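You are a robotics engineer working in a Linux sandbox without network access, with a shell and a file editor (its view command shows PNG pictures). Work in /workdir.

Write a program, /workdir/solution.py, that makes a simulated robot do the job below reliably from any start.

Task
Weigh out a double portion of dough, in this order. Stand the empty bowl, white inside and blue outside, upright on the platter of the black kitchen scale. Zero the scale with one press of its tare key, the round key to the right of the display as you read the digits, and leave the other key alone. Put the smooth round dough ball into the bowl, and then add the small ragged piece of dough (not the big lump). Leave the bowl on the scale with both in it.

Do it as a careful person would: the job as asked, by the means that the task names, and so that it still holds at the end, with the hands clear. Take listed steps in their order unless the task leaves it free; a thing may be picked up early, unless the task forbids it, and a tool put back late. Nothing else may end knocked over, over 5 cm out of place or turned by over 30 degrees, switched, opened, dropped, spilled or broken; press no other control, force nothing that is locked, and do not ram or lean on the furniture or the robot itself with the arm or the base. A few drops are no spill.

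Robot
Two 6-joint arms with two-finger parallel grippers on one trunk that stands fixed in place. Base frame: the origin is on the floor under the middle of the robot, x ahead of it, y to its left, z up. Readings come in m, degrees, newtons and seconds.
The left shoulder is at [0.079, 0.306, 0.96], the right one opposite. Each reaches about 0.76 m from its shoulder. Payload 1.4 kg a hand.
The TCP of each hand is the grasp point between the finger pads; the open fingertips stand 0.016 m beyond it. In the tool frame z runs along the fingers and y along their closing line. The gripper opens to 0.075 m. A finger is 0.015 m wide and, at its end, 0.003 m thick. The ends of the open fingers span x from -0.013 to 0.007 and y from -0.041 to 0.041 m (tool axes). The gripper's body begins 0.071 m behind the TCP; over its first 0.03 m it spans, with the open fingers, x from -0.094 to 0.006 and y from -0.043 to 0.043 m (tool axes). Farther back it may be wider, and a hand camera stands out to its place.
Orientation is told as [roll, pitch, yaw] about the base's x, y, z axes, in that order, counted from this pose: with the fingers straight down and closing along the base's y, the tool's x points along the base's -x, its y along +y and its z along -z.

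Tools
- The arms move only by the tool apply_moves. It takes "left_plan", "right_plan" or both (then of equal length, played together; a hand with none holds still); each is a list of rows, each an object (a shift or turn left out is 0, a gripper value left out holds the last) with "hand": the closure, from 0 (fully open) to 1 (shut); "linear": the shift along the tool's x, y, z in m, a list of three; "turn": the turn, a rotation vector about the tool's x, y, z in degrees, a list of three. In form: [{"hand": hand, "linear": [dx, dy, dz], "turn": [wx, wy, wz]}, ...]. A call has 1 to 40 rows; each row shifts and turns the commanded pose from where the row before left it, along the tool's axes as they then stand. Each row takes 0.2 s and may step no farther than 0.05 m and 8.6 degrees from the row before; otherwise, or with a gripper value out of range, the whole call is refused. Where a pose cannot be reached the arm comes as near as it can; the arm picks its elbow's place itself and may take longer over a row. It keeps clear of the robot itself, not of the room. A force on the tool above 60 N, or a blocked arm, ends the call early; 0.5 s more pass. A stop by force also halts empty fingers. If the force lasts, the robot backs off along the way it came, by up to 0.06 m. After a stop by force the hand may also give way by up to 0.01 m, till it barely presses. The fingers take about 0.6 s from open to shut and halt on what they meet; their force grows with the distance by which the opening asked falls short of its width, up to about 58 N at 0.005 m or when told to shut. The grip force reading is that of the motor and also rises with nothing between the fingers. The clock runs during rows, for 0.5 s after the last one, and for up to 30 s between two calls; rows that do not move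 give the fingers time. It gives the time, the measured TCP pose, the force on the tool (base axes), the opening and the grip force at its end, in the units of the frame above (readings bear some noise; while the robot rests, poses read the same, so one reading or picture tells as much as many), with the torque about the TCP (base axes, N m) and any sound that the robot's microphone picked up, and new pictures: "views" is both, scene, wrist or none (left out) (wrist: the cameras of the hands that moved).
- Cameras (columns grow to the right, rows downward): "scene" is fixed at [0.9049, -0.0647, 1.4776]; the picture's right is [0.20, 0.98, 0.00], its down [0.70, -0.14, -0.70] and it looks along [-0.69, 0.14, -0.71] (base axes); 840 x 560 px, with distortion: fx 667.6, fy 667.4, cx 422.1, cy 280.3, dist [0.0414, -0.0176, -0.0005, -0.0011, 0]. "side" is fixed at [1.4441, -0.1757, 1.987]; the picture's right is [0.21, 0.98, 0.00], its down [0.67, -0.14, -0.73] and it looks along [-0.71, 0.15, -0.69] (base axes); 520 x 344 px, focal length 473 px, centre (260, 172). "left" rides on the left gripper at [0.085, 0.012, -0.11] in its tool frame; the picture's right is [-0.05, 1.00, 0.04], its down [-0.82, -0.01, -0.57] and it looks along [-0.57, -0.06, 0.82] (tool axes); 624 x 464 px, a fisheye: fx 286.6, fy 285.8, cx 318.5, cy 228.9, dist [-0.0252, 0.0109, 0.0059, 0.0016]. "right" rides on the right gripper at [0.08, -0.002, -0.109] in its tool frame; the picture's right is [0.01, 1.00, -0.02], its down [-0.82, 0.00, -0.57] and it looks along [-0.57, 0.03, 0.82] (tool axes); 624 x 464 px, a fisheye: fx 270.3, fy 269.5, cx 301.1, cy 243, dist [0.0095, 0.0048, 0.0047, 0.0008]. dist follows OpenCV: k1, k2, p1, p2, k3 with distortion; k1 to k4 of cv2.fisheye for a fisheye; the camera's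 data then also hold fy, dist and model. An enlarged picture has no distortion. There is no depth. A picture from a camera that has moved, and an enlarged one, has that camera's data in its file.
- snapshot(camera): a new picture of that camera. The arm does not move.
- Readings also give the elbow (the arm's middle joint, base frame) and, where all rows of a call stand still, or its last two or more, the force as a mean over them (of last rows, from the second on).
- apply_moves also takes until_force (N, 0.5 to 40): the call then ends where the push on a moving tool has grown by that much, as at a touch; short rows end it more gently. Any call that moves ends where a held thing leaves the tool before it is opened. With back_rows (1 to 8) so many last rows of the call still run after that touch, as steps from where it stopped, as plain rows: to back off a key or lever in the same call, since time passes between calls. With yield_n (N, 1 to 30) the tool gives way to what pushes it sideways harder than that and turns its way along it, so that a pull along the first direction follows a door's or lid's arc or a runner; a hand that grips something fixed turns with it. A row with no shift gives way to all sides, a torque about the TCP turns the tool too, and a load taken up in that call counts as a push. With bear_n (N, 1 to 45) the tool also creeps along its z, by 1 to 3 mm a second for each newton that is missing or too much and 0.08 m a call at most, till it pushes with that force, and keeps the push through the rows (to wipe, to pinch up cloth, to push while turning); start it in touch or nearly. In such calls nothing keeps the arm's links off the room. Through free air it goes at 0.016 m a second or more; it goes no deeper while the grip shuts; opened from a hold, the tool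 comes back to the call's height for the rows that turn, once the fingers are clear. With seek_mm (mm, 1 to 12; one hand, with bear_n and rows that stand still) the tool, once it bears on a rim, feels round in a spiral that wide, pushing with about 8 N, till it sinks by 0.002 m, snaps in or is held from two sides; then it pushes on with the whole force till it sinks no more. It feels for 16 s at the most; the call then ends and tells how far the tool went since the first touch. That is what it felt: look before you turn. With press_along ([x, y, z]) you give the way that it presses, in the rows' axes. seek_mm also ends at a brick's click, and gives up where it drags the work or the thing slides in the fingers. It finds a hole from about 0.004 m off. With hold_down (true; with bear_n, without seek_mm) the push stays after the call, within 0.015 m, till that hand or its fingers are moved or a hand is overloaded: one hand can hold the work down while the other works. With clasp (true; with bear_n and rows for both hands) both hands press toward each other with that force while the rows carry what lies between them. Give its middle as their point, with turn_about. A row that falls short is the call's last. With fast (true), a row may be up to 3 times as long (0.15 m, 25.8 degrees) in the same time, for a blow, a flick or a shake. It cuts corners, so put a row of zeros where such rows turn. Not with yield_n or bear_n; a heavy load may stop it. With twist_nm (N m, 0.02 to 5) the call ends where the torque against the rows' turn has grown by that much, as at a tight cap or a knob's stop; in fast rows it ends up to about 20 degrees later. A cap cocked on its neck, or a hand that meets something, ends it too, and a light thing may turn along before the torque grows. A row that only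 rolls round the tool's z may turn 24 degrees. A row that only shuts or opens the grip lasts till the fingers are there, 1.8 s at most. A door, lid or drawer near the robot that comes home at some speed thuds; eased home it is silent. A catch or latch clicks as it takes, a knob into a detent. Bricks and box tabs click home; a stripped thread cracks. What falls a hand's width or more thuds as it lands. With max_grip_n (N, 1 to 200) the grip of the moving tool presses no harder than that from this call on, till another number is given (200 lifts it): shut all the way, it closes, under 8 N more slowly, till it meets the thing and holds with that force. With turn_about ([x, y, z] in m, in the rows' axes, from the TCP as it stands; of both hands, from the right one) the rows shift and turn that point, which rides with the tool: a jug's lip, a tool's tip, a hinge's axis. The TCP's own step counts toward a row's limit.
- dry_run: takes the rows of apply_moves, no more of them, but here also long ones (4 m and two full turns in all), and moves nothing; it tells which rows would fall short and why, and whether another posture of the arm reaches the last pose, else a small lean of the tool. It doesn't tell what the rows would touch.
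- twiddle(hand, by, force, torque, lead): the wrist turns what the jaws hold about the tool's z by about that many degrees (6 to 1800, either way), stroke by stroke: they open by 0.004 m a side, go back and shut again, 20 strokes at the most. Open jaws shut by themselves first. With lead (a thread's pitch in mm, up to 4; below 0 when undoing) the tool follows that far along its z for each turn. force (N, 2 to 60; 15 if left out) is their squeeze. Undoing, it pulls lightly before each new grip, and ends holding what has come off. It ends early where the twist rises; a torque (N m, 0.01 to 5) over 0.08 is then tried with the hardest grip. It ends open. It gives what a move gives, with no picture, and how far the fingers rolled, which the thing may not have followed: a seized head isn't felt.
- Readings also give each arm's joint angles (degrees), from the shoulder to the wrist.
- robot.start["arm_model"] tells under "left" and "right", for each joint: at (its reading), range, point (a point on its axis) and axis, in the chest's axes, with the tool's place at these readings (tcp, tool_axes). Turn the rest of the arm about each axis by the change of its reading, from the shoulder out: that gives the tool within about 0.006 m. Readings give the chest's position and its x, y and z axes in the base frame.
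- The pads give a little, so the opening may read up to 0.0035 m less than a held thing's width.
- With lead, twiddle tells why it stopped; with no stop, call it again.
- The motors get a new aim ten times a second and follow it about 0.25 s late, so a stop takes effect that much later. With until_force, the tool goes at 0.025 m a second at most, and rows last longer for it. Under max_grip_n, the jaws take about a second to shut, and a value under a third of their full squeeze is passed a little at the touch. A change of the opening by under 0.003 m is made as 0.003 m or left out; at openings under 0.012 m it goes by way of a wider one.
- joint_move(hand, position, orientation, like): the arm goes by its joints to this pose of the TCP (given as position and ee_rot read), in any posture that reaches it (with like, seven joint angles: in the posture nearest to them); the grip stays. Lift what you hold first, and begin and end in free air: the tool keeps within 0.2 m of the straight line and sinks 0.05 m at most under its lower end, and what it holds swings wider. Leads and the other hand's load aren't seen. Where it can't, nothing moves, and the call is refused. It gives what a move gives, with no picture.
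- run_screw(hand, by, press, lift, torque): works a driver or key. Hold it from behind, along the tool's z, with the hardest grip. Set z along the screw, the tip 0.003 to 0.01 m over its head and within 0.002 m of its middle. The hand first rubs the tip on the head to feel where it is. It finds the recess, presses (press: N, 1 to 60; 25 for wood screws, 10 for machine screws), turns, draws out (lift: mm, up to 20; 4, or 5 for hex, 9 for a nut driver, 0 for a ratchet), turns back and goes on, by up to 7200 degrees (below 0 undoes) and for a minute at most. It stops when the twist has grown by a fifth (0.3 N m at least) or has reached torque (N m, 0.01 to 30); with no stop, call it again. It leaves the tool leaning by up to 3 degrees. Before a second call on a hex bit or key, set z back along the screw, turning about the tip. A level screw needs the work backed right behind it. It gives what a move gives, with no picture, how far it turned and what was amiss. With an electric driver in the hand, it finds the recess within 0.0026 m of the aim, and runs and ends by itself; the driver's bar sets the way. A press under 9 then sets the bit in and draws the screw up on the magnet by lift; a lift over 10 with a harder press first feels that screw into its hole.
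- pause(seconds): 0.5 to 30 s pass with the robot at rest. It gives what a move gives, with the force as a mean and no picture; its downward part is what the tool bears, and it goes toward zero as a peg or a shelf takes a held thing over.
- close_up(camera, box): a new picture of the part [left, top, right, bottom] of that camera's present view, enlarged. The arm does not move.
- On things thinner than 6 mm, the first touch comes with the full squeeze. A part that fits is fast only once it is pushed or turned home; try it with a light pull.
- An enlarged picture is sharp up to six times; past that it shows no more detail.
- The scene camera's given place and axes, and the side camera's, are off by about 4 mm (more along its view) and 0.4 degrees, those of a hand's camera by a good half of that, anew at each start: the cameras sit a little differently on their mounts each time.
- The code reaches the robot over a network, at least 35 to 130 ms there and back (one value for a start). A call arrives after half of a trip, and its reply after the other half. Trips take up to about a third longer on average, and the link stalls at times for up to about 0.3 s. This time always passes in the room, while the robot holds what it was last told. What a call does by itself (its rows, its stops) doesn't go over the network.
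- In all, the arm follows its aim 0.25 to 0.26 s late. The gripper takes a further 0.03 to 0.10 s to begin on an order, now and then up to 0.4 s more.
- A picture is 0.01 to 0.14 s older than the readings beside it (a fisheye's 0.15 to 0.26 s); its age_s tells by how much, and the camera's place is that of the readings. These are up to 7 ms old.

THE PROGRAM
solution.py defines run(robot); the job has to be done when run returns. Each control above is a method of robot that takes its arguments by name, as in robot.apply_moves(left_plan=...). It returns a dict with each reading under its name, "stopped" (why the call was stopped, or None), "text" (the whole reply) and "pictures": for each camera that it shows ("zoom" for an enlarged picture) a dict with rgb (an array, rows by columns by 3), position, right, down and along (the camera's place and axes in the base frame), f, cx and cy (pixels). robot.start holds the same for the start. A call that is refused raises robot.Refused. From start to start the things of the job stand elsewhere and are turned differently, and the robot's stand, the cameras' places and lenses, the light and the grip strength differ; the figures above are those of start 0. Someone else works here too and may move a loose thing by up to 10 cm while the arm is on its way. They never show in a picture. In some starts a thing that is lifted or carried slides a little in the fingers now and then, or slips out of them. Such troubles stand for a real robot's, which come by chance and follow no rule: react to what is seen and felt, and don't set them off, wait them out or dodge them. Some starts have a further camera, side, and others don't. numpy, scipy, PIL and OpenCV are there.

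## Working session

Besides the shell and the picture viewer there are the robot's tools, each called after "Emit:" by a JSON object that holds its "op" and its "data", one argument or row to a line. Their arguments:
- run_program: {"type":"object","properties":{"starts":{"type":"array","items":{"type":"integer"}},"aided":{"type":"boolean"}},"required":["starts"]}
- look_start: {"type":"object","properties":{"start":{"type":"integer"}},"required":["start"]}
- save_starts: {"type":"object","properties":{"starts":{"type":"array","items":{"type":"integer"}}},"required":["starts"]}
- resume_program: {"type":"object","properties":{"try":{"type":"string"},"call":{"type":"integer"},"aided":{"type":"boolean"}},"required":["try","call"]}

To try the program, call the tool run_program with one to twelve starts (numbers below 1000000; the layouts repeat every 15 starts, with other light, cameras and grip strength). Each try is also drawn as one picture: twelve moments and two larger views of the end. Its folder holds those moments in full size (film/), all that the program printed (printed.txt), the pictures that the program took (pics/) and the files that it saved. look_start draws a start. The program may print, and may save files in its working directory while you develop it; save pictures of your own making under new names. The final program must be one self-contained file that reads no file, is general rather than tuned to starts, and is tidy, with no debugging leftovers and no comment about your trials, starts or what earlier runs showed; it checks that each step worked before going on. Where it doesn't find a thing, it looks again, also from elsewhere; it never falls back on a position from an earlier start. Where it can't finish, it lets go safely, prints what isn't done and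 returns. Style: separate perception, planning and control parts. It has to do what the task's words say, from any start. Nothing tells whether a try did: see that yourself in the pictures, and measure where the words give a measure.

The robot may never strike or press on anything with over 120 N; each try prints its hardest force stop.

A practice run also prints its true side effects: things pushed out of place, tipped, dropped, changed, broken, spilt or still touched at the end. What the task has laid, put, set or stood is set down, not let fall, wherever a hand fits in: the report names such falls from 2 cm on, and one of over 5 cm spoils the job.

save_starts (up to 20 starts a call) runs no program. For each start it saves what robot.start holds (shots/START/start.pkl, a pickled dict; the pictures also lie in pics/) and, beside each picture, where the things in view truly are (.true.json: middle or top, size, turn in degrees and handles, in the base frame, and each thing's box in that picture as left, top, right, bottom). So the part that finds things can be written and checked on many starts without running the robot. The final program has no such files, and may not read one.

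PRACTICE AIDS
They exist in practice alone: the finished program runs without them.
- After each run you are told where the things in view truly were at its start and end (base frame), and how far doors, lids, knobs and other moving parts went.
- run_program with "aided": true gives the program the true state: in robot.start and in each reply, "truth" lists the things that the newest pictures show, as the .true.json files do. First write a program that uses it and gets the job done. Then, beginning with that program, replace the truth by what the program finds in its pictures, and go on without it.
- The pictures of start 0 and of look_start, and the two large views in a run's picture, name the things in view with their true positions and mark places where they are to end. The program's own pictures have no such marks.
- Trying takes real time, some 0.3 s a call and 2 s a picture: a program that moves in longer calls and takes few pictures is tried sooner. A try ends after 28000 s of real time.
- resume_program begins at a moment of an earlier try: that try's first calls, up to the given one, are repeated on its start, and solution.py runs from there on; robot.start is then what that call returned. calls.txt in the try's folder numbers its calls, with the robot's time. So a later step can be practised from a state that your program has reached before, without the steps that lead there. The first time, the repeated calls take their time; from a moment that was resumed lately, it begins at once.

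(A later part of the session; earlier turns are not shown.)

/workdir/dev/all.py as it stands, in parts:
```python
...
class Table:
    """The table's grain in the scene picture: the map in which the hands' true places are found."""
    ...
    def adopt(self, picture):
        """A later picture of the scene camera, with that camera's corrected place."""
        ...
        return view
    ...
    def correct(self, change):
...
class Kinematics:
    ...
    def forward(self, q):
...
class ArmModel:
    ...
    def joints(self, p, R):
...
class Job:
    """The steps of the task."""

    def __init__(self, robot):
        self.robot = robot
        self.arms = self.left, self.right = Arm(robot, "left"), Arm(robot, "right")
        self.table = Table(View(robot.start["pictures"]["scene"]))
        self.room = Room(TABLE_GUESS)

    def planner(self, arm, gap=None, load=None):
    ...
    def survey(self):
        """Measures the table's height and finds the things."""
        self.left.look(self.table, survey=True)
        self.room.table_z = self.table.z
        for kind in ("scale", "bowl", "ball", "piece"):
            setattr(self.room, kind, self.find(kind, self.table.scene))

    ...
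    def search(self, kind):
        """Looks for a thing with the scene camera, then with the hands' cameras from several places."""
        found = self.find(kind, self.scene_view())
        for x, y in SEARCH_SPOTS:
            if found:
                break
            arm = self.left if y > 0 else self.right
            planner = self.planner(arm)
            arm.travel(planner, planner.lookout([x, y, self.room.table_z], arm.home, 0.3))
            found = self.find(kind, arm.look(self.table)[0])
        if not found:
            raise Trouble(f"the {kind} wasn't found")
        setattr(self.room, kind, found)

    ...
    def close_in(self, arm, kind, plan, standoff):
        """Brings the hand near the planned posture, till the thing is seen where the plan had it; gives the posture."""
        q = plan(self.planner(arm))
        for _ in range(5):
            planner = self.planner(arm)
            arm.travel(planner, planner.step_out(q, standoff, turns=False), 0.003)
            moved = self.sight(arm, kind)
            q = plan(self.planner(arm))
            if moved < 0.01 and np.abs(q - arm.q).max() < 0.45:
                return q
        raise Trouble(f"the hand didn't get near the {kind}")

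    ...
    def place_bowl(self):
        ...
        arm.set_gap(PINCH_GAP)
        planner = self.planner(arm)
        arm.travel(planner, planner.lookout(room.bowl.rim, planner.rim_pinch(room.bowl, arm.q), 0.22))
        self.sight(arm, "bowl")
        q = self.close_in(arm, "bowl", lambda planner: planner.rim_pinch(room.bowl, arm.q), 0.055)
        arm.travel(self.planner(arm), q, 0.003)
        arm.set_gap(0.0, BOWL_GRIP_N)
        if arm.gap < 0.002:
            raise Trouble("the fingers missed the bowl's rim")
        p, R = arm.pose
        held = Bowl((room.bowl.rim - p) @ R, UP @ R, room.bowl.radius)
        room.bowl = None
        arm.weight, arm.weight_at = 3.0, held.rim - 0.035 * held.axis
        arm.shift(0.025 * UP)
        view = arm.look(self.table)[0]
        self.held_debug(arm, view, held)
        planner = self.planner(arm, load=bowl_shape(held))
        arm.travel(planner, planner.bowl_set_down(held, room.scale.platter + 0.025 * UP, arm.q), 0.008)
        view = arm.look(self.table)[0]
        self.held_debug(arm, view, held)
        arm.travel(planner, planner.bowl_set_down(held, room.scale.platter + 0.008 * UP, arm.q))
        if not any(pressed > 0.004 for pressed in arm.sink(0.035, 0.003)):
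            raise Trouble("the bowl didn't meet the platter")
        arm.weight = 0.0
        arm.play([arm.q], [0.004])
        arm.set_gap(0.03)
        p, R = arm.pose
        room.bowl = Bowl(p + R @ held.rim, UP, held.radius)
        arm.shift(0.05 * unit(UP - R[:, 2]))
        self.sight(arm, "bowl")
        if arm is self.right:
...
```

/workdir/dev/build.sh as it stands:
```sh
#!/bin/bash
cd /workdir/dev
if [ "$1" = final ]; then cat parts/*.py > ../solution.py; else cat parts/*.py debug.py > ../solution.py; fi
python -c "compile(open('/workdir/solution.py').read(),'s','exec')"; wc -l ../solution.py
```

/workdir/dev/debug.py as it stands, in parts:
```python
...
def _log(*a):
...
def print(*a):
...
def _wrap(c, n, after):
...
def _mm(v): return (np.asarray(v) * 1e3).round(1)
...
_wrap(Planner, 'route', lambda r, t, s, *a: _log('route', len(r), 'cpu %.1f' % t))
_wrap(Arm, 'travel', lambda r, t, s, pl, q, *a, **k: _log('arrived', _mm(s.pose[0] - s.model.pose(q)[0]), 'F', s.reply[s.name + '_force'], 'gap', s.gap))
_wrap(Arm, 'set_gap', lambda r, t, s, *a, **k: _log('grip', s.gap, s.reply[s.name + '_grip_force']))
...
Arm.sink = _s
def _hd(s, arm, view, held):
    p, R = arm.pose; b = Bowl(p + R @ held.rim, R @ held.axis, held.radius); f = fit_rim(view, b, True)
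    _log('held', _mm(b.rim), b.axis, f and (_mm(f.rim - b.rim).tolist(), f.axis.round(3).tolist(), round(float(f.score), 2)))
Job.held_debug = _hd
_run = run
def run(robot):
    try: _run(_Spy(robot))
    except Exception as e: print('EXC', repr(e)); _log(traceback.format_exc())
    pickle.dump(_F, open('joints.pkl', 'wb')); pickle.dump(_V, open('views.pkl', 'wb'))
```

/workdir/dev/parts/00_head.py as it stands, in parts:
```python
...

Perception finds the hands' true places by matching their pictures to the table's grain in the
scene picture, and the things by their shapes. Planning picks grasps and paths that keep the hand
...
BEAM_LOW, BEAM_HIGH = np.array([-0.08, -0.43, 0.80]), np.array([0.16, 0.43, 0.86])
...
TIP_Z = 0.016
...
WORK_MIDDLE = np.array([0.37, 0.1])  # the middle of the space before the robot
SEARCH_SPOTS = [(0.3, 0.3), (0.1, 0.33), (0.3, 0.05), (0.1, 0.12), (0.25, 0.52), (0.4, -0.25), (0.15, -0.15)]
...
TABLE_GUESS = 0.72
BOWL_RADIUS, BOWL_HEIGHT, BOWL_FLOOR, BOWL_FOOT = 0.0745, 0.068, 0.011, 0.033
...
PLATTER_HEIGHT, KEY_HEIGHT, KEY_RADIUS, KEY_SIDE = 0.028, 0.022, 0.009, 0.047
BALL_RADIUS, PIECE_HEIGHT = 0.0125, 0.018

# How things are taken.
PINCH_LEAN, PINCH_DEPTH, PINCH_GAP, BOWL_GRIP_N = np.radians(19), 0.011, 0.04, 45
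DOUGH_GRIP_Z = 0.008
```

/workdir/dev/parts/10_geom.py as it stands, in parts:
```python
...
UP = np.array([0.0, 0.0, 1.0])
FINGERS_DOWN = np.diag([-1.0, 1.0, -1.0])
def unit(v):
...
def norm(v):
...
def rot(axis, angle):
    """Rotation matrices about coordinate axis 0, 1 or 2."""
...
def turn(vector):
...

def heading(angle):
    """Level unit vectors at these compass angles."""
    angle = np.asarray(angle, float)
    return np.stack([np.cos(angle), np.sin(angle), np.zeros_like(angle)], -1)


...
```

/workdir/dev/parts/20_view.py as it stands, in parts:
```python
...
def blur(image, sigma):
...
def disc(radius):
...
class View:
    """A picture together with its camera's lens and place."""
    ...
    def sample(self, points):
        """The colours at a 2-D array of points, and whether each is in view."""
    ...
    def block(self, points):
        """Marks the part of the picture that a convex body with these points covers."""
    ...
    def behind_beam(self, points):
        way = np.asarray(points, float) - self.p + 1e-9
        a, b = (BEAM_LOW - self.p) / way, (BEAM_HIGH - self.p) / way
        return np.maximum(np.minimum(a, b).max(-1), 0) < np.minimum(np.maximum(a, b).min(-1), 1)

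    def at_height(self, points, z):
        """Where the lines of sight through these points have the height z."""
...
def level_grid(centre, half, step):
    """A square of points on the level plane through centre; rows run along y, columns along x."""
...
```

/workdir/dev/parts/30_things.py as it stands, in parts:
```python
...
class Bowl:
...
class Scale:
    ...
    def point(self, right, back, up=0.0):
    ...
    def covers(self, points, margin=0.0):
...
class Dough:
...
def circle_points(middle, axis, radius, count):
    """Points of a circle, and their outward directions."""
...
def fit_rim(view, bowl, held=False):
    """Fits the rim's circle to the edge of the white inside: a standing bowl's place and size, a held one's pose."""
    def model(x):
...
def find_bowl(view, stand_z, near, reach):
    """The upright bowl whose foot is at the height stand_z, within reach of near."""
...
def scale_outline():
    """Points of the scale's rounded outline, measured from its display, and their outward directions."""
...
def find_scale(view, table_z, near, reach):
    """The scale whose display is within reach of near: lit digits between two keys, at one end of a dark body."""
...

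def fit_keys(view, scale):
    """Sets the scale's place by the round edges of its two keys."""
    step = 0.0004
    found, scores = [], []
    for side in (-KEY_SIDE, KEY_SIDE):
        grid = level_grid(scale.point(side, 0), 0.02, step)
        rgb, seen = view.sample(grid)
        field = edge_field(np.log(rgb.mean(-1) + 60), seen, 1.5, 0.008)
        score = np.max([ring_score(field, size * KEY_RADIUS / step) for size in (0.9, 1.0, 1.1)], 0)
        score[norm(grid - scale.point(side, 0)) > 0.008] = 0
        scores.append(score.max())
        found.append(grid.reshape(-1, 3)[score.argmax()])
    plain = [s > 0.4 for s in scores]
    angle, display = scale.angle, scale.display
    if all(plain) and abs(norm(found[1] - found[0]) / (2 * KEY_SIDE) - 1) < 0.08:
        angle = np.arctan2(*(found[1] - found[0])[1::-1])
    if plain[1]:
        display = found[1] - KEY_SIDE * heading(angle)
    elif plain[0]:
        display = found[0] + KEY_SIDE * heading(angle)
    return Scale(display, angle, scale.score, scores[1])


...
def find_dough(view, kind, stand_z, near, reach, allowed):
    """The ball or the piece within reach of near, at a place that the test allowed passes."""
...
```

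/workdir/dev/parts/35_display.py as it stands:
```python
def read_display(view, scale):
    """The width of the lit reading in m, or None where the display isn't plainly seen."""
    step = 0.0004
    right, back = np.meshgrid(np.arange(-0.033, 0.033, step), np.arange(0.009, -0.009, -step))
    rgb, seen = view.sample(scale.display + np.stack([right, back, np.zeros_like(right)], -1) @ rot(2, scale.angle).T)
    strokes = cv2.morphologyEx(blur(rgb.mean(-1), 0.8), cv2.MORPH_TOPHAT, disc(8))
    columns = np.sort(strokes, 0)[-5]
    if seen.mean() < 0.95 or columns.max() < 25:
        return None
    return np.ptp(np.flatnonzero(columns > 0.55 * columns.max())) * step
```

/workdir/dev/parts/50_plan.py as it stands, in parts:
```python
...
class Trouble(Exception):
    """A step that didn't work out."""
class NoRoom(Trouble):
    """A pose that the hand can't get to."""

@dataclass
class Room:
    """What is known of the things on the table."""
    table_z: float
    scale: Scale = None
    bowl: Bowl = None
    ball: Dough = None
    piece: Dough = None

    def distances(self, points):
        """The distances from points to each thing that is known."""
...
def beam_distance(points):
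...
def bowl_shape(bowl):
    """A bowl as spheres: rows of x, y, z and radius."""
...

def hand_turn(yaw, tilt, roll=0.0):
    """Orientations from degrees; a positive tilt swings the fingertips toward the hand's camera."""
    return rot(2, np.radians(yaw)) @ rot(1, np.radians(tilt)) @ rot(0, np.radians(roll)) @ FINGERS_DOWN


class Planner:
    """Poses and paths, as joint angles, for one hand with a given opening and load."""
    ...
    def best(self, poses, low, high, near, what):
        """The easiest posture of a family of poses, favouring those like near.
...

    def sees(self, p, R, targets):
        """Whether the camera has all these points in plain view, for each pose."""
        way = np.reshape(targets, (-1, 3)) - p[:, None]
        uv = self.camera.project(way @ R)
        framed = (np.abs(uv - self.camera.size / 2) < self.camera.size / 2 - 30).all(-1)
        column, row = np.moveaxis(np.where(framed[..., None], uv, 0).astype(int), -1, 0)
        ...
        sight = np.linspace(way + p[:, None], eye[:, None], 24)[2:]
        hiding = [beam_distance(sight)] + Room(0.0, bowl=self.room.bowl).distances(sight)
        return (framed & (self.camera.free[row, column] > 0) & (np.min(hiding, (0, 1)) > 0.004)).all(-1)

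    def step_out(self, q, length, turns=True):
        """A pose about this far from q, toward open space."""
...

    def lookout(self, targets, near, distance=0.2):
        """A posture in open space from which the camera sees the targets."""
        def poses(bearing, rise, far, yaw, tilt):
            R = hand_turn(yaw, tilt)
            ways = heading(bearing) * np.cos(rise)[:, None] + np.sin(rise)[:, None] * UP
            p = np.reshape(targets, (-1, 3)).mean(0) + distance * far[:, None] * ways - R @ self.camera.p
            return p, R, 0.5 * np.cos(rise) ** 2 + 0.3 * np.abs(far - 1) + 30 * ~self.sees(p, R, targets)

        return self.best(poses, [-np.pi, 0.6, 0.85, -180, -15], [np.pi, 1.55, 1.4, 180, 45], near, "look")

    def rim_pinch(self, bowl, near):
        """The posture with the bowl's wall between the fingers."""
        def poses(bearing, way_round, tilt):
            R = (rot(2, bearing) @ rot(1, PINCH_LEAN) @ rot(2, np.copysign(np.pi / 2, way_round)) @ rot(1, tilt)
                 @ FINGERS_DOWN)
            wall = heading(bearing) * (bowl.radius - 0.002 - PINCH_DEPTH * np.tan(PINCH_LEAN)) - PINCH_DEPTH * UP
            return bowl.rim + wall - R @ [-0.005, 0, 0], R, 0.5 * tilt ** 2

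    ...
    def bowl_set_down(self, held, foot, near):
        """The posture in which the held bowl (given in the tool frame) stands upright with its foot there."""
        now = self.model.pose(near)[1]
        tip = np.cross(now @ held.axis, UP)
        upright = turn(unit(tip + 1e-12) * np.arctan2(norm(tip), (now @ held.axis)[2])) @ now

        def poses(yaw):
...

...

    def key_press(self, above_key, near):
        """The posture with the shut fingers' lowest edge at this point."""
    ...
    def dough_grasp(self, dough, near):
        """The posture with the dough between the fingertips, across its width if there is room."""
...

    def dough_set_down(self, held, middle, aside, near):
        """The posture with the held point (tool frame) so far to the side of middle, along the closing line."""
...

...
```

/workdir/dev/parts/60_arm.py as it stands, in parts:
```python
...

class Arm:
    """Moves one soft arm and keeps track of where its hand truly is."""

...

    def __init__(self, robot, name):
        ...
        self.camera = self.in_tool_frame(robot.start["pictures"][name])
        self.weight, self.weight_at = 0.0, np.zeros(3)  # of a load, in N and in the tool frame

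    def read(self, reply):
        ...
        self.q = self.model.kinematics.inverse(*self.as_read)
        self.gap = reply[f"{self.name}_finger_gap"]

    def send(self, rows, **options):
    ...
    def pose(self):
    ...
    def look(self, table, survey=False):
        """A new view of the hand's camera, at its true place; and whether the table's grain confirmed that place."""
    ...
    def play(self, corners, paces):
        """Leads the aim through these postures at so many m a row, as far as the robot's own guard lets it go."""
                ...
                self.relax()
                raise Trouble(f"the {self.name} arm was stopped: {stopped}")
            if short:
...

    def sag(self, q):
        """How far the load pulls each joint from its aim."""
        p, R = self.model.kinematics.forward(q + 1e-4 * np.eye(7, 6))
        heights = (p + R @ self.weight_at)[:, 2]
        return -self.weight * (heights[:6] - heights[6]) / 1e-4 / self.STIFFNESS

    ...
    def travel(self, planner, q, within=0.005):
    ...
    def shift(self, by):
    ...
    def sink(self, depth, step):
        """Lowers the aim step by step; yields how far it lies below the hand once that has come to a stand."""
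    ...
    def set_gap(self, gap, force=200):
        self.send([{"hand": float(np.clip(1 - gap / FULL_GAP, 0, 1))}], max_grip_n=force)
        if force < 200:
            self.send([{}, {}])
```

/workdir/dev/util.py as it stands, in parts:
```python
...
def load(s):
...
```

```bash
cd /workdir/dev; python - <<'E'
import re
def sub(f,a,b,n=1):
    s=open(f).read(); assert s.count(a)>=1,(f,a); open(f,'w').write(s.replace(a,b) if n==0 else s.replace(a,b,n))
# view
sub('parts/20_view.py','''        a, b = (BEAM_LOW - self.p) / way, (BEAM_HIGH - self.p) / way
''','''        margin = 0.005 * self.fisheye
        a, b = (BEAM_LOW - margin - self.p) / way, (BEAM_HIGH + margin - self.p) / way
''')
# things
sub('parts/30_things.py','''def fit_keys(view, scale):''','''def scale_stands(view, scale):
    """Whether what is seen of the scale's outline lies where it is expected."""
    outline, outward = scale_outline()
    points = scale.display + np.pad([outline - 0.009 * outward, outline + 0.016 * outward],
                                    ((0, 0), (0, 0), (0, 1))) @ rot(2, scale.angle).T
    rgb, seen = view.sample(points)
    inner, outer = np.log(rgb[..., 0] + 10)[:, seen.all(0)]
    return len(inner) > 8 and (outer > inner + 0.25).mean() > 0.6


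def fit_keys(view, scale):''')
open('parts/35_display.py','w').write('''def read_display(view, scale):
    """The lit strokes as an upright picture with values from 0 to 1, or None where they aren't plainly seen."""
    right, back = np.meshgrid(np.arange(-0.033, 0.033, DISPLAY_STEP), np.arange(0.011, -0.011, -DISPLAY_STEP))
    rgb, seen = view.sample(scale.display + np.stack([right, back, np.zeros_like(right)], -1) @ rot(2, scale.angle).T)
    strokes = cv2.morphologyEx(blur(rgb.mean(-1), 0.8), cv2.MORPH_TOPHAT, disc(8))
    lit = np.percentile(strokes, 98)
    return np.minimum(strokes / lit, 1) if seen.mean() > 0.95 and lit > 25 else None


def shows_one_digit(reading):
    columns = np.sort(reading[5:-5], 0)[-5]
    return np.ptp(np.flatnonzero(columns > 0.55 * columns.max())) * DISPLAY_STEP < 0.037


def reading_change(first, second):
    """How much two readings differ, at the digit where they differ most (0 to 1)."""
    first, second = blur(first, 1.5), blur(second, 1.5)[8:-8, 8:-8]
    column, row = cv2.minMaxLoc(cv2.matchTemplate(first, second, cv2.TM_SQDIFF))[2]
    first = first[row:row + second.shape[0], column:column + second.shape[1]]
    return blur(np.abs(first - second), 1.5).max()


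def bowl_contents(view, bowl):
    """Points, 1 mm apart, of what lies in the bowl and is yellower than its inside."""
    grid = level_grid(bowl.foot + (BOWL_FLOOR + BALL_RADIUS) * UP, 0.055, 0.001)
    rgb, seen = view.sample(grid)
    seen &= ((norm((grid - bowl.rim)[..., :2]) < 0.055)
             & (norm(view.at_height(grid, bowl.rim[2]) - bowl.rim) < bowl.radius - 0.007))
    if not seen.any():
        return grid[seen]
    colour = np.log(blur(rgb, 1.5) + 8)
    yellow = colour[..., :2].mean(-1) - colour[..., 2]
    dough = seen & (yellow > np.median(yellow[seen]) + 0.05)
    return grid[cv2.morphologyEx(dough.astype(np.uint8), cv2.MORPH_OPEN, disc(3)) > 0]


''')
# plan
sub('parts/50_plan.py','''@dataclass
class Room:''','''class Slipped(Trouble):
    """The robot felt a held thing leave the fingers."""


@dataclass
class Room:''')
sub('parts/50_plan.py','''def hand_turn(''','''def dough_shape(dough):
    """A portion of dough as spheres: rows of x, y, z and radius."""
    end = heading(dough.angle) * (dough.length - dough.width) / 1.5
    return np.c_[dough.middle + [-end, 0 * end, end], np.full(3, PIECE_HEIGHT / 2)]


def hand_turn(''')
sub('parts/50_plan.py','''        hiding = [beam_distance(sight)] +''','''        hiding = [beam_distance(sight) - 0.006] +''')
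sub('parts/50_plan.py','''    def lookout(self, targets, near, distance=0.2):
        """A posture in open space from which the camera sees the targets."""
''','''    def lookout(self, targets, near, distance, tried=()):
        """A posture in open space from which the camera sees the targets, away from the postures tried."""
        shunned = [p + R @ self.camera.p for p, R in map(self.model.pose, tried)]

''')
sub('parts/50_plan.py','''            p = np.reshape(targets, (-1, 3)).mean(0) + distance * far[:, None] * ways - R @ self.camera.p
            return p, R, 0.5 * np.cos(rise) ** 2 + 0.3 * np.abs(far - 1) + 30 * ~self.sees(p, R, targets)

        return self.best(poses, [-np.pi, 0.6, 0.85, -180, -15], [np.pi, 1.55, 1.4, 180, 45], near, "look")''','''            eye = np.reshape(targets, (-1, 3)).mean(0) + distance * far[:, None] * ways
            p = eye - R @ self.camera.p
            return p, R, (0.5 * np.cos(rise) ** 2 + 0.3 * np.abs(far - 1) + 12 * self.hidden(p, R, targets)
                          + sum(2 * np.exp(-(norm(eye - other) / 0.09) ** 2) for other in shunned))

        return self.best(poses, [-np.pi, 0.4, 0.85, -180, -15], [np.pi, 1.55, 1.5, 180, 70], near, "look")''')
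sub('parts/50_plan.py','''    def sees(self, p, R, targets):
        """Whether the camera has all these points in plain view, for each pose."""''','''    def hidden(self, p, R, targets):
        """The share of these points that the camera doesn't have in plain view, for each pose."""''')
sub('parts/50_plan.py','''        return (framed & (self.camera.free[row, column] > 0) & (np.min(hiding, (0, 1)) > 0.004)).all(-1)''','''        return 1 - (framed & (self.camera.free[row, column] > 0) & (np.min(hiding, (0, 1)) > 0.004)).mean(-1)''')
s=open('parts/50_plan.py').read()
i=s.index('    def dough_set_down(')
s=s[:i]+'''    def dough_set_down(self, held, floor, near):
        """The posture with the held point (tool frame) just above a free part of the bowl's floor."""
        def poses(yaw, tilt, bearing, aside):
            R = hand_turn(yaw, tilt)
            return floor + 0.004 * UP + aside[:, None] * (heading(bearing) + 0.15 * UP) - R @ held, R, 5 * aside

        return self.best(poses, [-180, -25, -np.pi, 0], [180, 15, np.pi, 0.028], near, "set the dough down")


'''
s=s.replace('''        now = self.model.pose(near)[1]
        tip = np.cross(now @ held.axis, UP)
        upright = turn(unit(tip + 1e-12) * np.arctan2(norm(tip), (now @ held.axis)[2])) @ now
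''','''        now = self.model.pose(near)[1]
        upright = turn_between(now @ held.axis, UP) @ now
''')
s=s.replace('''        def poses(bearing, way_round, tilt):
            R = (rot(2, bearing) @ rot(1, PINCH_LEAN) @ rot(2, np.copysign(np.pi / 2, way_round)) @ rot(1, tilt)
                 @ FINGERS_DOWN)
''','''        lean = turn_between(UP, bowl.axis)

        def poses(bearing, way_round, tilt):
            R = (lean @ rot(2, bearing) @ rot(1, PINCH_LEAN) @ rot(2, np.copysign(np.pi / 2, way_round))
                 @ rot(1, tilt) @ FINGERS_DOWN)
''').replace("return bowl.rim + wall - R @","return bowl.rim + wall @ lean.T - R @")
open('parts/50_plan.py','w').write(s)
sub('parts/10_geom.py','''def heading(''','''def turn_between(a, b):
    """The shortest turn that takes the direction a to b."""
    axis = np.cross(a, b)
    return turn(unit(axis + 1e-12) * np.arctan2(norm(axis), a @ b))


def heading(''')
sub('parts/00_head.py','''BALL_RADIUS, PIECE_HEIGHT = 0.0125, 0.018
''','''BALL_RADIUS, PIECE_HEIGHT = 0.0125, 0.018
DISPLAY_STEP = 0.0004  # a pixel of the display's picture
''')
sub('parts/00_head.py','''DOUGH_GRIP_Z = 0.008
''','''DOUGH_GRIP_Z, DOUGH_GRIP_N = 0.008, 0.5
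DOUGH_GAPS = {"ball": (0.041, 0.021), "piece": (0.05, 0.017)}  # round it, and holding it
''')
# arm
sub('parts/60_arm.py','''class Arm:
''','''@dataclass
class Load:
    """What a hand holds."""
    shape: np.ndarray  # spheres in the tool frame
    weight: float
    taken_at: np.ndarray  # the posture in which it was taken


class Arm:
''')
sub('parts/60_arm.py','''        self.weight, self.weight_at = 0.0, np.zeros(3)  # of a load, in N and in the tool frame
''','''        self.load = None
''')
sub('parts/60_arm.py','''        self.gap = reply[f"{self.name}_finger_gap"]
''','''        self.gap, self.grip = reply[f"{self.name}_finger_gap"], reply[f"{self.name}_grip_force"]
''')
sub('parts/60_arm.py','''                raise Trouble(f"the {self.name} arm was stopped: {stopped}")''','''                raise (Slipped if "held thing" in stopped else Trouble)(stopped)''')
sub('parts/60_arm.py','''        p, R = self.model.kinematics.forward(q + 1e-4 * np.eye(7, 6))
        heights = (p + R @ self.weight_at)[:, 2]
        return -self.weight * (heights''','''        if not self.load:
            return np.zeros(6)
        p, R = self.model.kinematics.forward(q + 1e-4 * np.eye(7, 6))
        heights = (p + R @ self.load.shape[:, :3].mean(0))[:, 2]
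        return -self.load.weight * (heights''')
sub('parts/60_arm.py','''        if force < 200:
            self.send([{}, {}])
''','''        if force < 200:
            self.send([{}, {}])

    def squeeze(self, gap):
        """Closes on something soft in small steps, to this opening or on till it is felt; gives whether it was."""
        self.set_gap(gap + 0.012)
        while self.gap > 0.012 and (self.gap > gap + 0.0015 or self.grip < DOUGH_GRIP_N):
            self.set_gap(self.gap - 0.0031)
        felt = self.grip >= DOUGH_GRIP_N
        self.set_gap(self.gap)  # dough doesn't spring back, so the fingers must not give up any overshoot
        return felt
''')
E
cat > parts/70_job.py <<'E'
def place_of(thing):
    return thing.rim if isinstance(thing, Bowl) else thing.display if isinstance(thing, Scale) else thing.middle


def surroundings(middle, radius):
    return circle_points(middle, UP, radius, 4)[0]


class Job:
    """The steps of the task."""

    def __init__(self, robot):
        self.robot = robot
        self.arms = self.left, self.right = Arm(robot, "left"), Arm(robot, "right")
        self.table = Table(View(robot.start["pictures"]["scene"]))
        self.room = Room(TABLE_GUESS)
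        self.handled = set()  # the things that the fingers have been at
        self.reading, self.contents = None, []  # the display and the bowl's inside after the last finished step

    def planner(self, arm):
        other = self.right if arm is self.left else self.left
        p, R = other.pose
        return Planner(arm.model, arm.camera, self.room, p + R @ [-0.02, 0, TIP_Z], arm.gap,
                       arm.load and arm.load.shape)

    def go(self, arm, q, within=0.005):
        arm.travel(self.planner(arm), q, within)

    def go_home(self, arm):
        if np.abs(arm.q - arm.home).max() > 0.1:
            self.go(arm, arm.home, 0.02)

    # Finding things

    def scene_view(self):
        return self.table.adopt(self.robot.snapshot(camera="scene")["pictures"]["scene"])

    def views_of(self, arm, targets, distance, count):
        """Yields views of the targets, each from another place."""
        tried = []
        for _ in range(count):
            tried.append(self.planner(arm).lookout(targets, arm.q, distance, tried))
            self.go(arm, tried[-1], 0.01)
            yield arm.look(self.table)[0]

    def find(self, kind, view, near=None, reach=0.14):
        room = self.room
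        if near is None:
            near, reach = np.r_[WORK_MIDDLE, room.table_z], 0.62
        if kind == "scale":
            return find_scale(view, room.table_z, near, reach)
        if kind == "bowl":
            on_scale = room.scale and find_bowl(view, room.scale.platter[2], room.scale.platter, 0.07)
            return on_scale or find_bowl(view, room.table_z, near, reach)

        def on_table(grid):
            allowed = grid[..., 0] > 0
            if room.scale:
                allowed &= ~room.scale.covers(view.at_height(grid, room.scale.display[2]), -0.005)
            if room.bowl:
                allowed &= norm(view.at_height(grid, room.bowl.rim[2]) - room.bowl.rim) > room.bowl.radius
            return allowed

        return find_dough(view, kind, room.table_z, near, reach, on_table)

    def search(self, kind):
        """Looks for a thing with the scene camera, then with the hands' cameras from several places."""
        known = getattr(self.room, kind)
        spots = [(place_of(known)[:2], 0.22, 3)] if known else []
        views = (self.views_of(self.left if y > -0.1 else self.right,
                               surroundings([x, y, self.room.table_z + 0.015], 0.03), distance, count)
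                 for (x, y), distance, count in spots + [(spot, 0.28, 1) for spot in SEARCH_SPOTS])
        for view in itertools.chain([self.scene_view()], itertools.chain.from_iterable(views)):
            found = self.find(kind, view)
            if found:
                return setattr(self.room, kind, found)
        raise NotFound(f"the {kind} wasn't found")

    def sight(self, kind, view):
        """Takes in where a known thing is now; gives how far it has moved, or None if it isn't seen."""
        before = place_of(getattr(self.room, kind))
        found = self.find(kind, view, before)
        if not found:
            return None
        setattr(self.room, kind, found)
        return norm(place_of(found) - before)

    def look_over(self, arm, kind, radius):
        """Sights a thing from above with the hand's camera."""
        for view in self.views_of(arm, surroundings(place_of(getattr(self.room, kind)), radius), 0.2, 3):
            if self.sight(kind, view) is not None:
                return
        raise Trouble(f"the hand's camera doesn't see the {kind}")

    def close_in(self, arm, kind, plan, standoff):
        """Brings the hand near the planned posture, following the thing if it has moved; gives the posture."""
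        q = plan(self.planner(arm))
        for _ in range(5):
            self.go(arm, self.planner(arm).step_out(q, standoff, turns=False), 0.003)
            moved = self.sight(kind, arm.look(self.table)[0])
            if moved is None and kind not in DOUGH_GAPS:  # so near, dough may be lost in the hand's shadow
                raise Trouble(f"the {kind} isn't under the hand")
            q = plan(self.planner(arm))
            if (moved or 0) < 0.01 and np.abs(q - arm.q).max() < 0.45:
                return q
        raise Trouble(f"the hand didn't get near the {kind}")

    def survey(self):
        """Measures the table's height and finds the things."""
        arm = self.left
        for x, y in SEARCH_SPOTS:
            if arm.look(self.table, survey=True)[1]:
                break
            self.table.correct(-self.table.drift)
            self.go(arm, self.planner(arm).lookout([x + 0.1, y, TABLE_GUESS], arm.home, 0.35))
        else:
            raise Trouble("the table's height wasn't found")
        self.room.table_z = self.table.z
        for kind in ("scale", "bowl", "ball", "piece"):
            setattr(self.room, kind, self.find(kind, self.table.scene))

    def read_scale(self):
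        """Sights the scale and the bowl on it; gives the display's reading and the bowl's contents."""
        room = self.room
        targets = np.r_[[room.scale.point(side, 0) for side in (-0.055, -0.02, 0.02, 0.055)],
                        surroundings(room.bowl.foot + 0.025 * UP, 0.03), surroundings(room.bowl.rim, 0.055)]
        for view in self.views_of(self.left, targets, 0.24, 3):
            if None not in (self.sight("scale", view), self.sight("bowl", view)):
                reading = read_display(view, room.scale)
                if reading is not None:
                    return reading, bowl_contents(view, room.bowl)
        raise Trouble("the scale can't be read")

    # Letting go

    def release(self, arm):
        """Opens the fingers and draws them back."""
        arm.load = None
        arm.play([arm.q], [0.004])
        arm.set_gap(max(arm.gap + 0.014, 0.03))
        arm.shift(0.06 * unit(UP - arm.pose[1][:, 2]))

    def touch_down(self, arm, depth):
        """Lowers the hand till it or its load rests on something; gives whether it does."""
        return any(pressed > 0.004 for pressed in arm.sink(depth, 0.003))

    def put_back(self, arm):
        """Sets the hand's load down where it was taken or, if it doesn't get there, where it is."""
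        p, R = arm.model.pose(arm.load.taken_at)
        with contextlib.suppress(Trouble):
            self.go(arm, arm.model.joints(p + 0.004 * arm.load.weight * UP, R))
        with contextlib.suppress(Trouble):
            self.touch_down(arm, 0.2)
        arm.load = None
        arm.play([arm.q], [0.004])
        arm.set_gap(0.035)

    def withdraw(self):
        """Brings both hands home, empty."""
        for arm in self.arms:
            with contextlib.suppress(Trouble):
                if arm.load:
                    self.put_back(arm)
                self.go_home(arm)

    # The bowl

    def bowl_is_placed(self):
        bowl = self.room.bowl
        return norm(bowl.foot - self.room.scale.platter) < 0.018 and bowl.axis[2] > 0.99

    def bowl_arm(self):
        """The arm that is nearer to the bowl and the platter, unless only the other one can take the bowl."""
        room = self.room
        for arm in sorted(self.arms, key=lambda arm: max(norm((place - arm.model.kinematics.base)[:2])
                                                         for place in (room.bowl.rim, room.scale.platter))):
            arm.set_gap(PINCH_GAP)
            with contextlib.suppress(NoRoom):
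                self.planner(arm).rim_pinch(room.bowl, arm.q)
                return arm
        raise NoRoom("neither hand gets to the bowl")

    def take_bowl(self, arm):
        """Pinches the bowl's wall and lifts it a little; gives the bowl in the tool frame."""
        room = self.room
        self.go(arm, self.close_in(arm, "bowl", lambda planner: planner.rim_pinch(room.bowl, arm.q), 0.055), 0.003)
        self.handled.add("bowl")
        arm.set_gap(0.0, BOWL_GRIP_N)
        if arm.gap < 0.002:
            raise Trouble("the fingers missed the bowl's rim")
        p, R = arm.pose
        held = Bowl((room.bowl.rim - p) @ R, room.bowl.axis @ R, room.bowl.radius)
        arm.load = Load(bowl_shape(held), 3.0, arm.q)
        arm.shift(0.025 * UP)
        return held

    def watch_bowl(self, arm, held):
        """Sees how the bowl hangs in the fingers; gives it in the tool frame, and the view past it."""
        view = arm.look(self.table)[0]
        if arm.gap < 0.002:
            raise Slipped("the bowl left the fingers")
        p, R = arm.pose
        bowl = Bowl(p + R @ held.rim, R @ held.axis, held.radius)
        for _ in range(2):
            bowl = fit_rim(view, bowl, held=True) or bowl
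        if bowl.score > 0.7:
            held = Bowl((bowl.rim - p) @ R, bowl.axis @ R, held.radius)
            arm.load.shape = bowl_shape(held)
        view.free = view.free.copy()
        view.block(p + arm.load.shape[:, :3] @ R.T)
        return held, view

    def carry_bowl(self, arm, held):
        """Brings the held bowl to just above the platter, following the scale if it has moved."""
        room = self.room
        held = self.watch_bowl(arm, held)[0]
        room.scale = self.find("scale", self.scene_view()) or room.scale
        for _ in range(3):
            platter = room.scale.platter
            self.go(arm, self.planner(arm).bowl_set_down(held, platter + 0.028 * UP, arm.q), 0.008)
            held, view = self.watch_bowl(arm, held)
            if self.sight("scale", view) is None and not scale_stands(view, room.scale):
                if self.sight("scale", self.scene_view()) is None:
                    break
            if norm(room.scale.platter - platter) < 0.015:
                self.go(arm, self.planner(arm).bowl_set_down(held, room.scale.platter + 0.008 * UP, arm.q))
                return held
        raise Trouble("the scale isn't under the bowl")

    def move_bowl(self, arm):
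        room = self.room
        held = self.take_bowl(arm)
        stood, room.bowl = room.bowl, None
        try:
            held = self.carry_bowl(arm, held)
            if not self.touch_down(arm, 0.035):
                raise Trouble("the bowl didn't meet the platter")
        except Trouble:
            if arm.gap > 0.002:
                self.put_back(arm)
            self.release(arm)
            room.bowl = stood
            raise
        p, R = arm.pose
        room.bowl = Bowl(p + R @ held.rim, UP, held.radius)
        self.release(arm)

    def place_bowl(self):
        self.search("scale")
        self.search("bowl")
        if not self.bowl_is_placed():
            arm = self.bowl_arm()
            self.look_over(arm, "bowl", 0.06)
            self.move_bowl(arm)
            self.sight("bowl", arm.look(self.table)[0])
            self.go_home(self.right)
        self.reading, self.contents = self.read_scale()
        if not self.bowl_is_placed():
            raise Trouble("the bowl doesn't stand in the middle of the platter")

    # The tare key

    def press_key(self):
        arm, room = self.left, self.room
        arm.set_gap(0.0)
        self.go(arm, self.close_in(arm, "scale", lambda planner: planner.key_press(
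            room.scale.tare_key + 0.006 * UP, arm.q), 0.02), 0.002)
        clicked = False
        for pressed in arm.sink(0.035, 0.002):
            if clicked or pressed > 0.02:
                break
            clicked = "click" in arm.reply["text"]
        arm.shift(0.015 * UP)

    def tare(self):
        """Presses the key, but only while the display still shows the bowl's weight."""
        reading = self.read_scale()[0] if "key" in self.handled else self.reading
        if "key" not in self.handled or not (shows_one_digit(reading) or reading_change(self.reading, reading) > 0.45):
            self.handled.add("key")
            self.press_key()
            reading = self.read_scale()[0]
        if not shows_one_digit(reading):
            raise Trouble("the display doesn't show zero")
        self.reading = reading

    # The dough

    def carry_dough(self, q, within):
        """The grip is so light that the robot may report a slip where there is none; the cameras decide."""
        for _ in range(3):
            with contextlib.suppress(Slipped):
                return self.go(self.left, q, within)
        raise Trouble("the dough keeps slipping")

    def take_dough(self, kind):
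        """Picks a portion up; gives the point on which it lay, in the tool frame."""
        arm, room = self.left, self.room
        wide, narrow = DOUGH_GAPS[kind]
        arm.set_gap(wide)
        self.look_over(arm, kind, 0.025)
        lookout = arm.q
        self.go(arm, self.close_in(arm, kind, lambda planner: planner.dough_grasp(getattr(room, kind), arm.q), 0.03),
                0.002)
        self.handled.add(kind)
        if not arm.squeeze(narrow):
            arm.set_gap(wide)
            raise Trouble(f"the fingers missed the dough {kind}")
        dough, (p, R) = getattr(room, kind), arm.pose
        shape = dough_shape(dough)
        shape[:, :3] = (shape[:, :3] - p) @ R * [1, 0, 1]
        arm.load = Load(shape, 0.0, arm.q)
        setattr(room, kind, None)
        self.carry_dough(lookout, 0.01)
        view = arm.look(self.table)[0]
        view.free = view.free.copy()
        view.block(circle_points(arm.pose[0] + arm.pose[1] @ shape[1, :3], arm.pose[1][:, 2], 0.03, 12)[0])
        setattr(room, kind, self.find(kind, view, dough.middle))
        if getattr(room, kind):
            arm.load = None
            raise Trouble(f"the dough {kind} stayed on the table")
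        return (dough.foot - p) @ R * [1, 0, 1]

    def put_dough(self, held):
        arm, room = self.left, self.room

        def set_down():
            return self.planner(arm).dough_set_down(held, room.bowl.foot + BOWL_FLOOR * UP, arm.q)

        p, R = arm.model.pose(set_down())
        self.carry_dough(arm.model.joints(p + 0.07 * UP, R), 0.005)
        if self.sight("bowl", arm.look(self.table)[0]) is None:
            self.sight("bowl", self.scene_view())
        self.carry_dough(set_down(), 0.003)
        self.release(arm)

    def add_dough(self, kind):
        room = self.room
        if kind in self.handled or not getattr(room, kind):
            self.search(kind)
        self.put_dough(self.take_dough(kind))
        reading, contents = self.read_scale()
        signs = [reading_change(self.reading, reading) > 0.45, len(contents) > len(self.contents) + 100]
        if not all(signs):
            self.withdraw()
            with contextlib.suppress(NotFound):
                self.search(kind)
            if getattr(room, kind) or not any(signs):
                raise Trouble(f"the dough {kind} isn't in the bowl")
        self.reading, self.contents = reading, contents
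        if kind == "ball" and len(contents):
            room.ball = Dough(kind, contents.mean(0), 0.0, 2 * BALL_RADIUS, 2 * BALL_RADIUS)

    def persist(self, step):
        """Does a step; after trouble the hands withdraw and it begins anew with a fresh look."""
        for tries_left in reversed(range(6)):
            try:
                return step()
            except (Trouble, self.robot.Refused) as trouble:
                print(f"Trouble: {trouble}.")
                self.withdraw()
                if not tries_left or isinstance(trouble, NotFound):
                    raise


def run(robot):
    job = Job(robot)
    steps = [("finding the things", job.survey),
             ("standing the bowl on the scale", job.place_bowl),
             ("zeroing the scale", job.tare),
             ("putting the dough ball into the bowl", lambda: job.add_dough("ball")),
             ("adding the ragged piece of dough", lambda: job.add_dough("piece"))]
    for done, (_, step) in enumerate(steps):
        try:
            job.persist(step)
        except (Trouble, robot.Refused):
            print("Not done: " + "; ".join(name for name, _ in steps[done:]) + ".")
            return
    job.withdraw()
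    print("Done: the bowl stands on the zeroed scale with both portions of dough in it.")
E
python - <<'E'
def sub(f,a,b,n=1):
    s=open(f).read(); assert s.count(a)>=1,(f,a); open(f,'w').write(s.replace(a,b,n))
sub('/workdir/dev/parts/50_plan.py','''class Slipped(''','''class NotFound(Trouble):
    """A thing that no camera sees from anywhere."""


class Slipped(''')
f='/workdir/dev/debug.py'; s=open(f).read()
i=s.index('def _hd('); j=s.index('_run = run')
s=s[:i]+'''def _wf(n, after):
    g = globals()[n]
    def f(*a, **k):
        r = g(*a, **k); after(r, *a, **k); return r
    globals()[n] = f
_wf('fit_rim', lambda f, v, b, held=False: held and _log('held', _mm(b.rim), b.axis.round(3), f and (_mm(f.rim - b.rim).tolist(), f.axis.round(3).tolist(), round(float(f.score), 2))))
_wf('reading_change', lambda r, *a: _log('reading_change %.2f' % r))
_wf('shows_one_digit', lambda r, *a: _log('one_digit', r))
_wf('scale_stands', lambda r, *a: _log('scale_stands', r))
_wf('bowl_contents', lambda r, *a: _log('contents', len(r), len(r) and _mm(r.mean(0))))
_wrap(Job, 'scene_view', lambda r, t, s: _log('scene view'))
for _n in ('place_bowl', 'tare', 'add_dough', 'withdraw', 'put_back', 'release', 'read_scale', 'search'):
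    def _pre(n=_n, g=getattr(Job, _n)):
        def f(s, *a, **k):
            _ST['step'] = n; _log('==', n, *[x for x in a if isinstance(x, str)]); return g(s, *a, **k)
        setattr(Job, n, f)
    _pre()
'''+s[j:]
s=s.replace("'gap', s.gap))","'gap', s.gap, s.grip))")
s=s.replace("_F = []\n","_F = []; _G = []\n_wrap(Arm, 'send', lambda r, t, s, rows, **k: _G.append((s.name, _ST['t'], s.gap, s.grip, bool(s.load), any('hand' in x for x in rows), min([norm(s.pose[0] - _T[n]['centre']) for n in ('dough ball', 'torn dough piece') if n in _T] + [9]))))\n")
s=s.replace("pickle.dump(_F,","pickle.dump(_G, open('grip.pkl', 'wb')); pickle.dump(_F,")
open(f,'w').write(s)
E
cat > ed.py <<'E'
import glob
def sub(f,a,b):
    f=glob.glob('/workdir/dev/parts/%s*'%f)[0] if isinstance(f,int) or f=='00' else f
    s=open(f).read(); assert s.count(a)==1,(f,s.count(a),a); open(f,'w').write(s.replace(a,b))
def cut(f,a,b,new):
    f=glob.glob('/workdir/dev/parts/%s*'%f)[0] if isinstance(f,int) or f=='00' else f
    s=open(f).read(); i=s.index(a); j=s.index(b,i+1) if b else len(s); open(f,'w').write(s[:i]+new+s[j:])
E
./build.sh
```

```text
1674 ../solution.py
```

Emit:
{"op": "run_program", "data": {
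  "starts": [1,3,4,7,8,12],
  "aided": true
}}

```text
start 1: the program ran to its end; ended at 120 s after 85 calls; force stops 0; side effects: none; picture: runs/020_start1/film.png
truly, at the start (base frame, m): cereal bowl middle [0.281, -0.326, 0.75], turned 104.0 degrees; scale platter top [0.293, -0.077, 0.744], turned 169.0 degrees; tare key middle [0.267, 0.034, 0.737], slid to -0.0 (shut 0.0, open 0.002); dough ball middle [0.279, 0.186, 0.729]; torn dough piece middle [0.377, 0.168, 0.724]; power key middle [0.359, 0.015, 0.737], slid to -0.0 (shut 0.0, open 0.002); kitchen scale middle [0.299, -0.047, 0.73], turned 169.0 degrees; ball tray middle [0.589, -0.326, 0.725], turned 84.0 degrees
truly, at the end (base frame, m): cereal bowl middle [0.296, -0.072, 0.778], turned -71.0 degrees; scale platter top [0.293, -0.077, 0.744], turned 169.0 degrees; tare key middle [0.267, 0.034, 0.737], slid to -0.0 (shut 0.0, open 0.002); dough ball middle [0.279, 0.186, 0.729]; torn dough piece middle [0.377, 0.168, 0.724]; power key middle [0.359, 0.015, 0.737], slid to -0.0 (shut 0.0, open 0.002); kitchen scale middle [0.299, -0.047, 0.73], turned 169.0 degrees; ball tray middle [0.589, -0.326, 0.725], turned 84.0 degrees
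truly, parts that move: tare key slides from 0 (shut) to 2 (open) mm: -0 at the start, -0 to -0 on the way, -0 at the end; power key slides from 0 (shut) to 2 (open) mm: -0 at the start, -0 to -0 on the way, -0 at the end
Trouble: the scale isn't under the hand.
Trouble: the display doesn't show zero.
Trouble: the display doesn't show zero.
Trouble: the display doesn't show zero.
Trouble: the display doesn't show zero.
Trouble: the scale isn't under the hand.
Not done: zeroing the scale; putting the dough ball into the bowl; adding the ragged piece of dough.

start 3: the program ran to its end; ended at 379 s after 255 calls; force stops 0; side effects: none; picture: runs/020_start3/film.png
truly, at the start (base frame, m): cereal bowl middle [0.556, 0.033, 0.763], turned 46.0 degrees; scale platter top [0.351, 0.244, 0.757], turned -129.0 degrees; tare key middle [0.241, 0.273, 0.75], slid to -0.0 (shut 0.0, open 0.002); dough ball middle [0.142, 0.404, 0.741]; torn dough piece middle [0.222, 0.462, 0.737]; power key middle [0.301, 0.346, 0.75], slid to -0.0 (shut 0.0, open 0.002); kitchen scale middle [0.328, 0.263, 0.743], turned -129.0 degrees; dough lump middle [0.405, 0.675, 0.755]; dough tray middle [0.43, 0.656, 0.737], turned 129.0 degrees
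truly, at the end (base frame, m): cereal bowl middle [0.374, 0.267, 0.791], turned 118.0 degrees; scale platter top [0.351, 0.244, 0.757], turned -129.0 degrees; tare key middle [0.242, 0.273, 0.75], slid to -0.0 (shut 0.0, open 0.002); dough ball middle [0.386, 0.272, 0.778]; torn dough piece middle [0.353, 0.28, 0.774]; power key middle [0.301, 0.346, 0.75], slid to -0.0 (shut 0.0, open 0.002); kitchen scale middle [0.328, 0.263, 0.743], turned -129.0 degrees; dough lump middle [0.405, 0.675, 0.755]; dough tray middle [0.43, 0.656, 0.737], turned 129.0 degrees
truly, parts that move: tare key slides from 0 (shut) to 2 (open) mm: -0 at the start, -0 to 1.5 on the way, -0 at the end; power key slides from 0 (shut) to 2 (open) mm: -0 at the start, -0 to -0 on the way, -0 at the end
Trouble: the bowl doesn't stand in the middle of the platter.
Trouble: the hand didn't get near the scale.
Trouble: the scale isn't under the hand.
Trouble: the hand's camera doesn't see the ball.
Trouble: the hand's camera doesn't see the ball.
Done: the bowl stands on the zeroed scale with both portions of dough in it.

start 4: the program ran to its end; ended at 285 s after 203 calls; force stops 0; side effects: none; picture: runs/020_start4/film.png
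truly, at the start (base frame, m): cereal bowl middle [0.565, -0.116, 0.746], turned 129.0 degrees; scale platter top [0.442, 0.05, 0.74], turned -139.0 degrees; tare key middle [0.338, 0.097, 0.733], slid to -0.0 (shut 0.0, open 0.002); dough ball middle [0.221, 0.201, 0.725]; torn dough piece middle [0.297, 0.266, 0.72]; power key middle [0.409, 0.159, 0.733], slid to -0.0 (shut 0.0, open 0.002); kitchen scale middle [0.422, 0.073, 0.726], turned -139.0 degrees; dough lump middle [0.459, 0.495, 0.738]; dough tray middle [0.487, 0.478, 0.72], turned 134.0 degrees
truly, at the end (base frame, m): cereal bowl middle [0.44, 0.046, 0.774], turned 116.0 degrees; scale platter top [0.442, 0.05, 0.74], turned -139.0 degrees; tare key middle [0.338, 0.097, 0.733], slid to -0.0 (shut 0.0, open 0.002); dough ball middle [0.441, 0.045, 0.755]; torn dough piece middle [0.441, 0.043, 0.77]; power key middle [0.409, 0.159, 0.733], slid to -0.0 (shut 0.0, open 0.002); kitchen scale middle [0.422, 0.073, 0.726], turned -139.0 degrees; dough lump middle [0.459, 0.495, 0.738]; dough tray middle [0.487, 0.478, 0.72], turned 134.0 degrees
truly, parts that move: tare key slides from 0 (shut) to 2 (open) mm: -0 at the start, -0 to 1.5 on the way, -0 at the end; power key slides from 0 (shut) to 2 (open) mm: -0 at the start, -0 to -0 on the way, -0 at the end
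Trouble: the scale isn't under the hand.
Trouble: the scale isn't under the hand.
Done: the bowl stands on the zeroed scale with both portions of dough in it.

start 7: the program ran to its end; ended at 163 s after 124 calls; force stops 0; side effects: none; picture: runs/020_start7/film.png
truly, at the start (base frame, m): cereal bowl middle [0.564, -0.14, 0.749], turned 152.0 degrees; scale platter top [0.387, 0.107, 0.743], turned -129.0 degrees; tare key middle [0.277, 0.135, 0.736], slid to -0.0 (shut 0.0, open 0.002); dough ball middle [0.172, 0.234, 0.728]; torn dough piece middle [0.243, 0.303, 0.723]; power key middle [0.336, 0.208, 0.736], slid to -0.0 (shut 0.0, open 0.002); kitchen scale middle [0.364, 0.126, 0.729], turned -129.0 degrees
truly, at the end (base frame, m): cereal bowl middle [0.362, 0.118, 0.777], turned -105.0 degrees; scale platter top [0.376, 0.118, 0.743], turned -132.0 degrees; tare key middle [0.267, 0.151, 0.736], slid to -0.0 (shut 0.0, open 0.002); dough ball middle [0.172, 0.234, 0.728]; torn dough piece middle [0.243, 0.303, 0.723]; power key middle [0.33, 0.221, 0.736], slid to -0.0 (shut 0.0, open 0.002); kitchen scale middle [0.353, 0.138, 0.729], turned -132.0 degrees
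truly, parts that move: tare key slides from 0 (shut) to 2 (open) mm: -0 at the start, -0 to -0 on the way, -0 at the end; power key slides from 0 (shut) to 2 (open) mm: -0 at the start, -0 to -0 on the way, -0 at the end
Trouble: the bowl doesn't stand in the middle of the platter.
Trouble: the scale isn't under the hand.
Trouble: the display doesn't show zero.
Trouble: the display doesn't show zero.
Trouble: the display doesn't show zero.
Trouble: the display doesn't show zero.
Trouble: the display doesn't show zero.
Not done: zeroing the scale; putting the dough ball into the bowl; adding the ragged piece of dough.

start 8: the program ran to its end; ended at 204 s after 152 calls; force stops 0; side effects: none; picture: runs/020_start8/film.png
truly, at the start (base frame, m): cereal bowl middle [0.548, -0.136, 0.756], turned 110.0 degrees; scale platter top [0.399, 0.109, 0.75], turned -146.0 degrees; tare key middle [0.303, 0.168, 0.743], slid to -0.0 (shut 0.0, open 0.002); dough ball middle [0.205, 0.264, 0.735]; torn dough piece middle [0.285, 0.323, 0.73]; power key middle [0.381, 0.221, 0.743], slid to -0.0 (shut 0.0, open 0.002); kitchen scale middle [0.383, 0.134, 0.736], turned -146.0 degrees; dough lump middle [0.465, 0.538, 0.748]; dough tray middle [0.491, 0.519, 0.73], turned 129.0 degrees
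truly, at the end (base frame, m): cereal bowl middle [0.4, 0.107, 0.784], turned -157.0 degrees; scale platter top [0.399, 0.109, 0.75], turned -146.0 degrees; tare key middle [0.303, 0.168, 0.743], slid to -0.0 (shut 0.0, open 0.002); dough ball middle [0.405, 0.099, 0.77]; torn dough piece middle [0.41, 0.129, 0.767]; power key middle [0.381, 0.221, 0.743], slid to -0.0 (shut 0.0, open 0.002); kitchen scale middle [0.383, 0.134, 0.736], turned -146.0 degrees; dough lump middle [0.465, 0.538, 0.748]; dough tray middle [0.491, 0.519, 0.73], turned 129.0 degrees
truly, parts that move: tare key slides from 0 (shut) to 2 (open) mm: -0 at the start, -0 to 1.3 on the way, -0 at the end; power key slides from 0 (shut) to 2 (open) mm: -0 at the start, -0 to -0 on the way, -0 at the end
Done: the bowl stands on the zeroed scale with both portions of dough in it.

start 12: the program ran to its end; ended at 391 s after 235 calls; force stops 0; side effects: none; picture: runs/020_start12/film.png
truly, at the start (base frame, m): cereal bowl middle [0.547, 0.019, 0.76], turned 168.0 degrees; scale platter top [0.37, 0.191, 0.754], turned -137.0 degrees; tare key middle [0.265, 0.234, 0.747], slid to -0.0 (shut 0.0, open 0.002); dough ball middle [0.147, 0.316, 0.738]; torn dough piece middle [0.218, 0.386, 0.734]; power key middle [0.334, 0.299, 0.747], slid to -0.0 (shut 0.0, open 0.002); kitchen scale middle [0.35, 0.213, 0.74], turned -137.0 degrees; dough lump middle [0.364, 0.625, 0.752]; dough tray middle [0.392, 0.61, 0.734], turned 138.0 degrees
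truly, at the end (base frame, m): cereal bowl middle [0.373, 0.187, 0.788], turned 143.0 degrees; scale platter top [0.374, 0.188, 0.754], turned -136.0 degrees; tare key middle [0.269, 0.229, 0.747], slid to -0.0 (shut 0.0, open 0.002); dough ball middle [0.372, 0.181, 0.775]; torn dough piece middle [0.398, 0.181, 0.772]; power key middle [0.336, 0.294, 0.747], slid to -0.0 (shut 0.0, open 0.002); kitchen scale middle [0.353, 0.209, 0.74], turned -136.0 degrees; dough lump middle [0.363, 0.622, 0.752]; dough tray middle [0.392, 0.606, 0.734], turned 138.0 degrees
truly, parts that move: tare key slides from 0 (shut) to 2 (open) mm: -0 at the start, -0 to 1.5 on the way, -0 at the end; power key slides from 0 (shut) to 2 (open) mm: -0 at the start, -0 to -0 on the way, -0 at the end
Trouble: the scale isn't under the hand.
Trouble: the hand didn't get near the scale.
Trouble: the hand didn't get near the scale.
Done: the bowl stands on the zeroed scale with both portions of dough in it.
```

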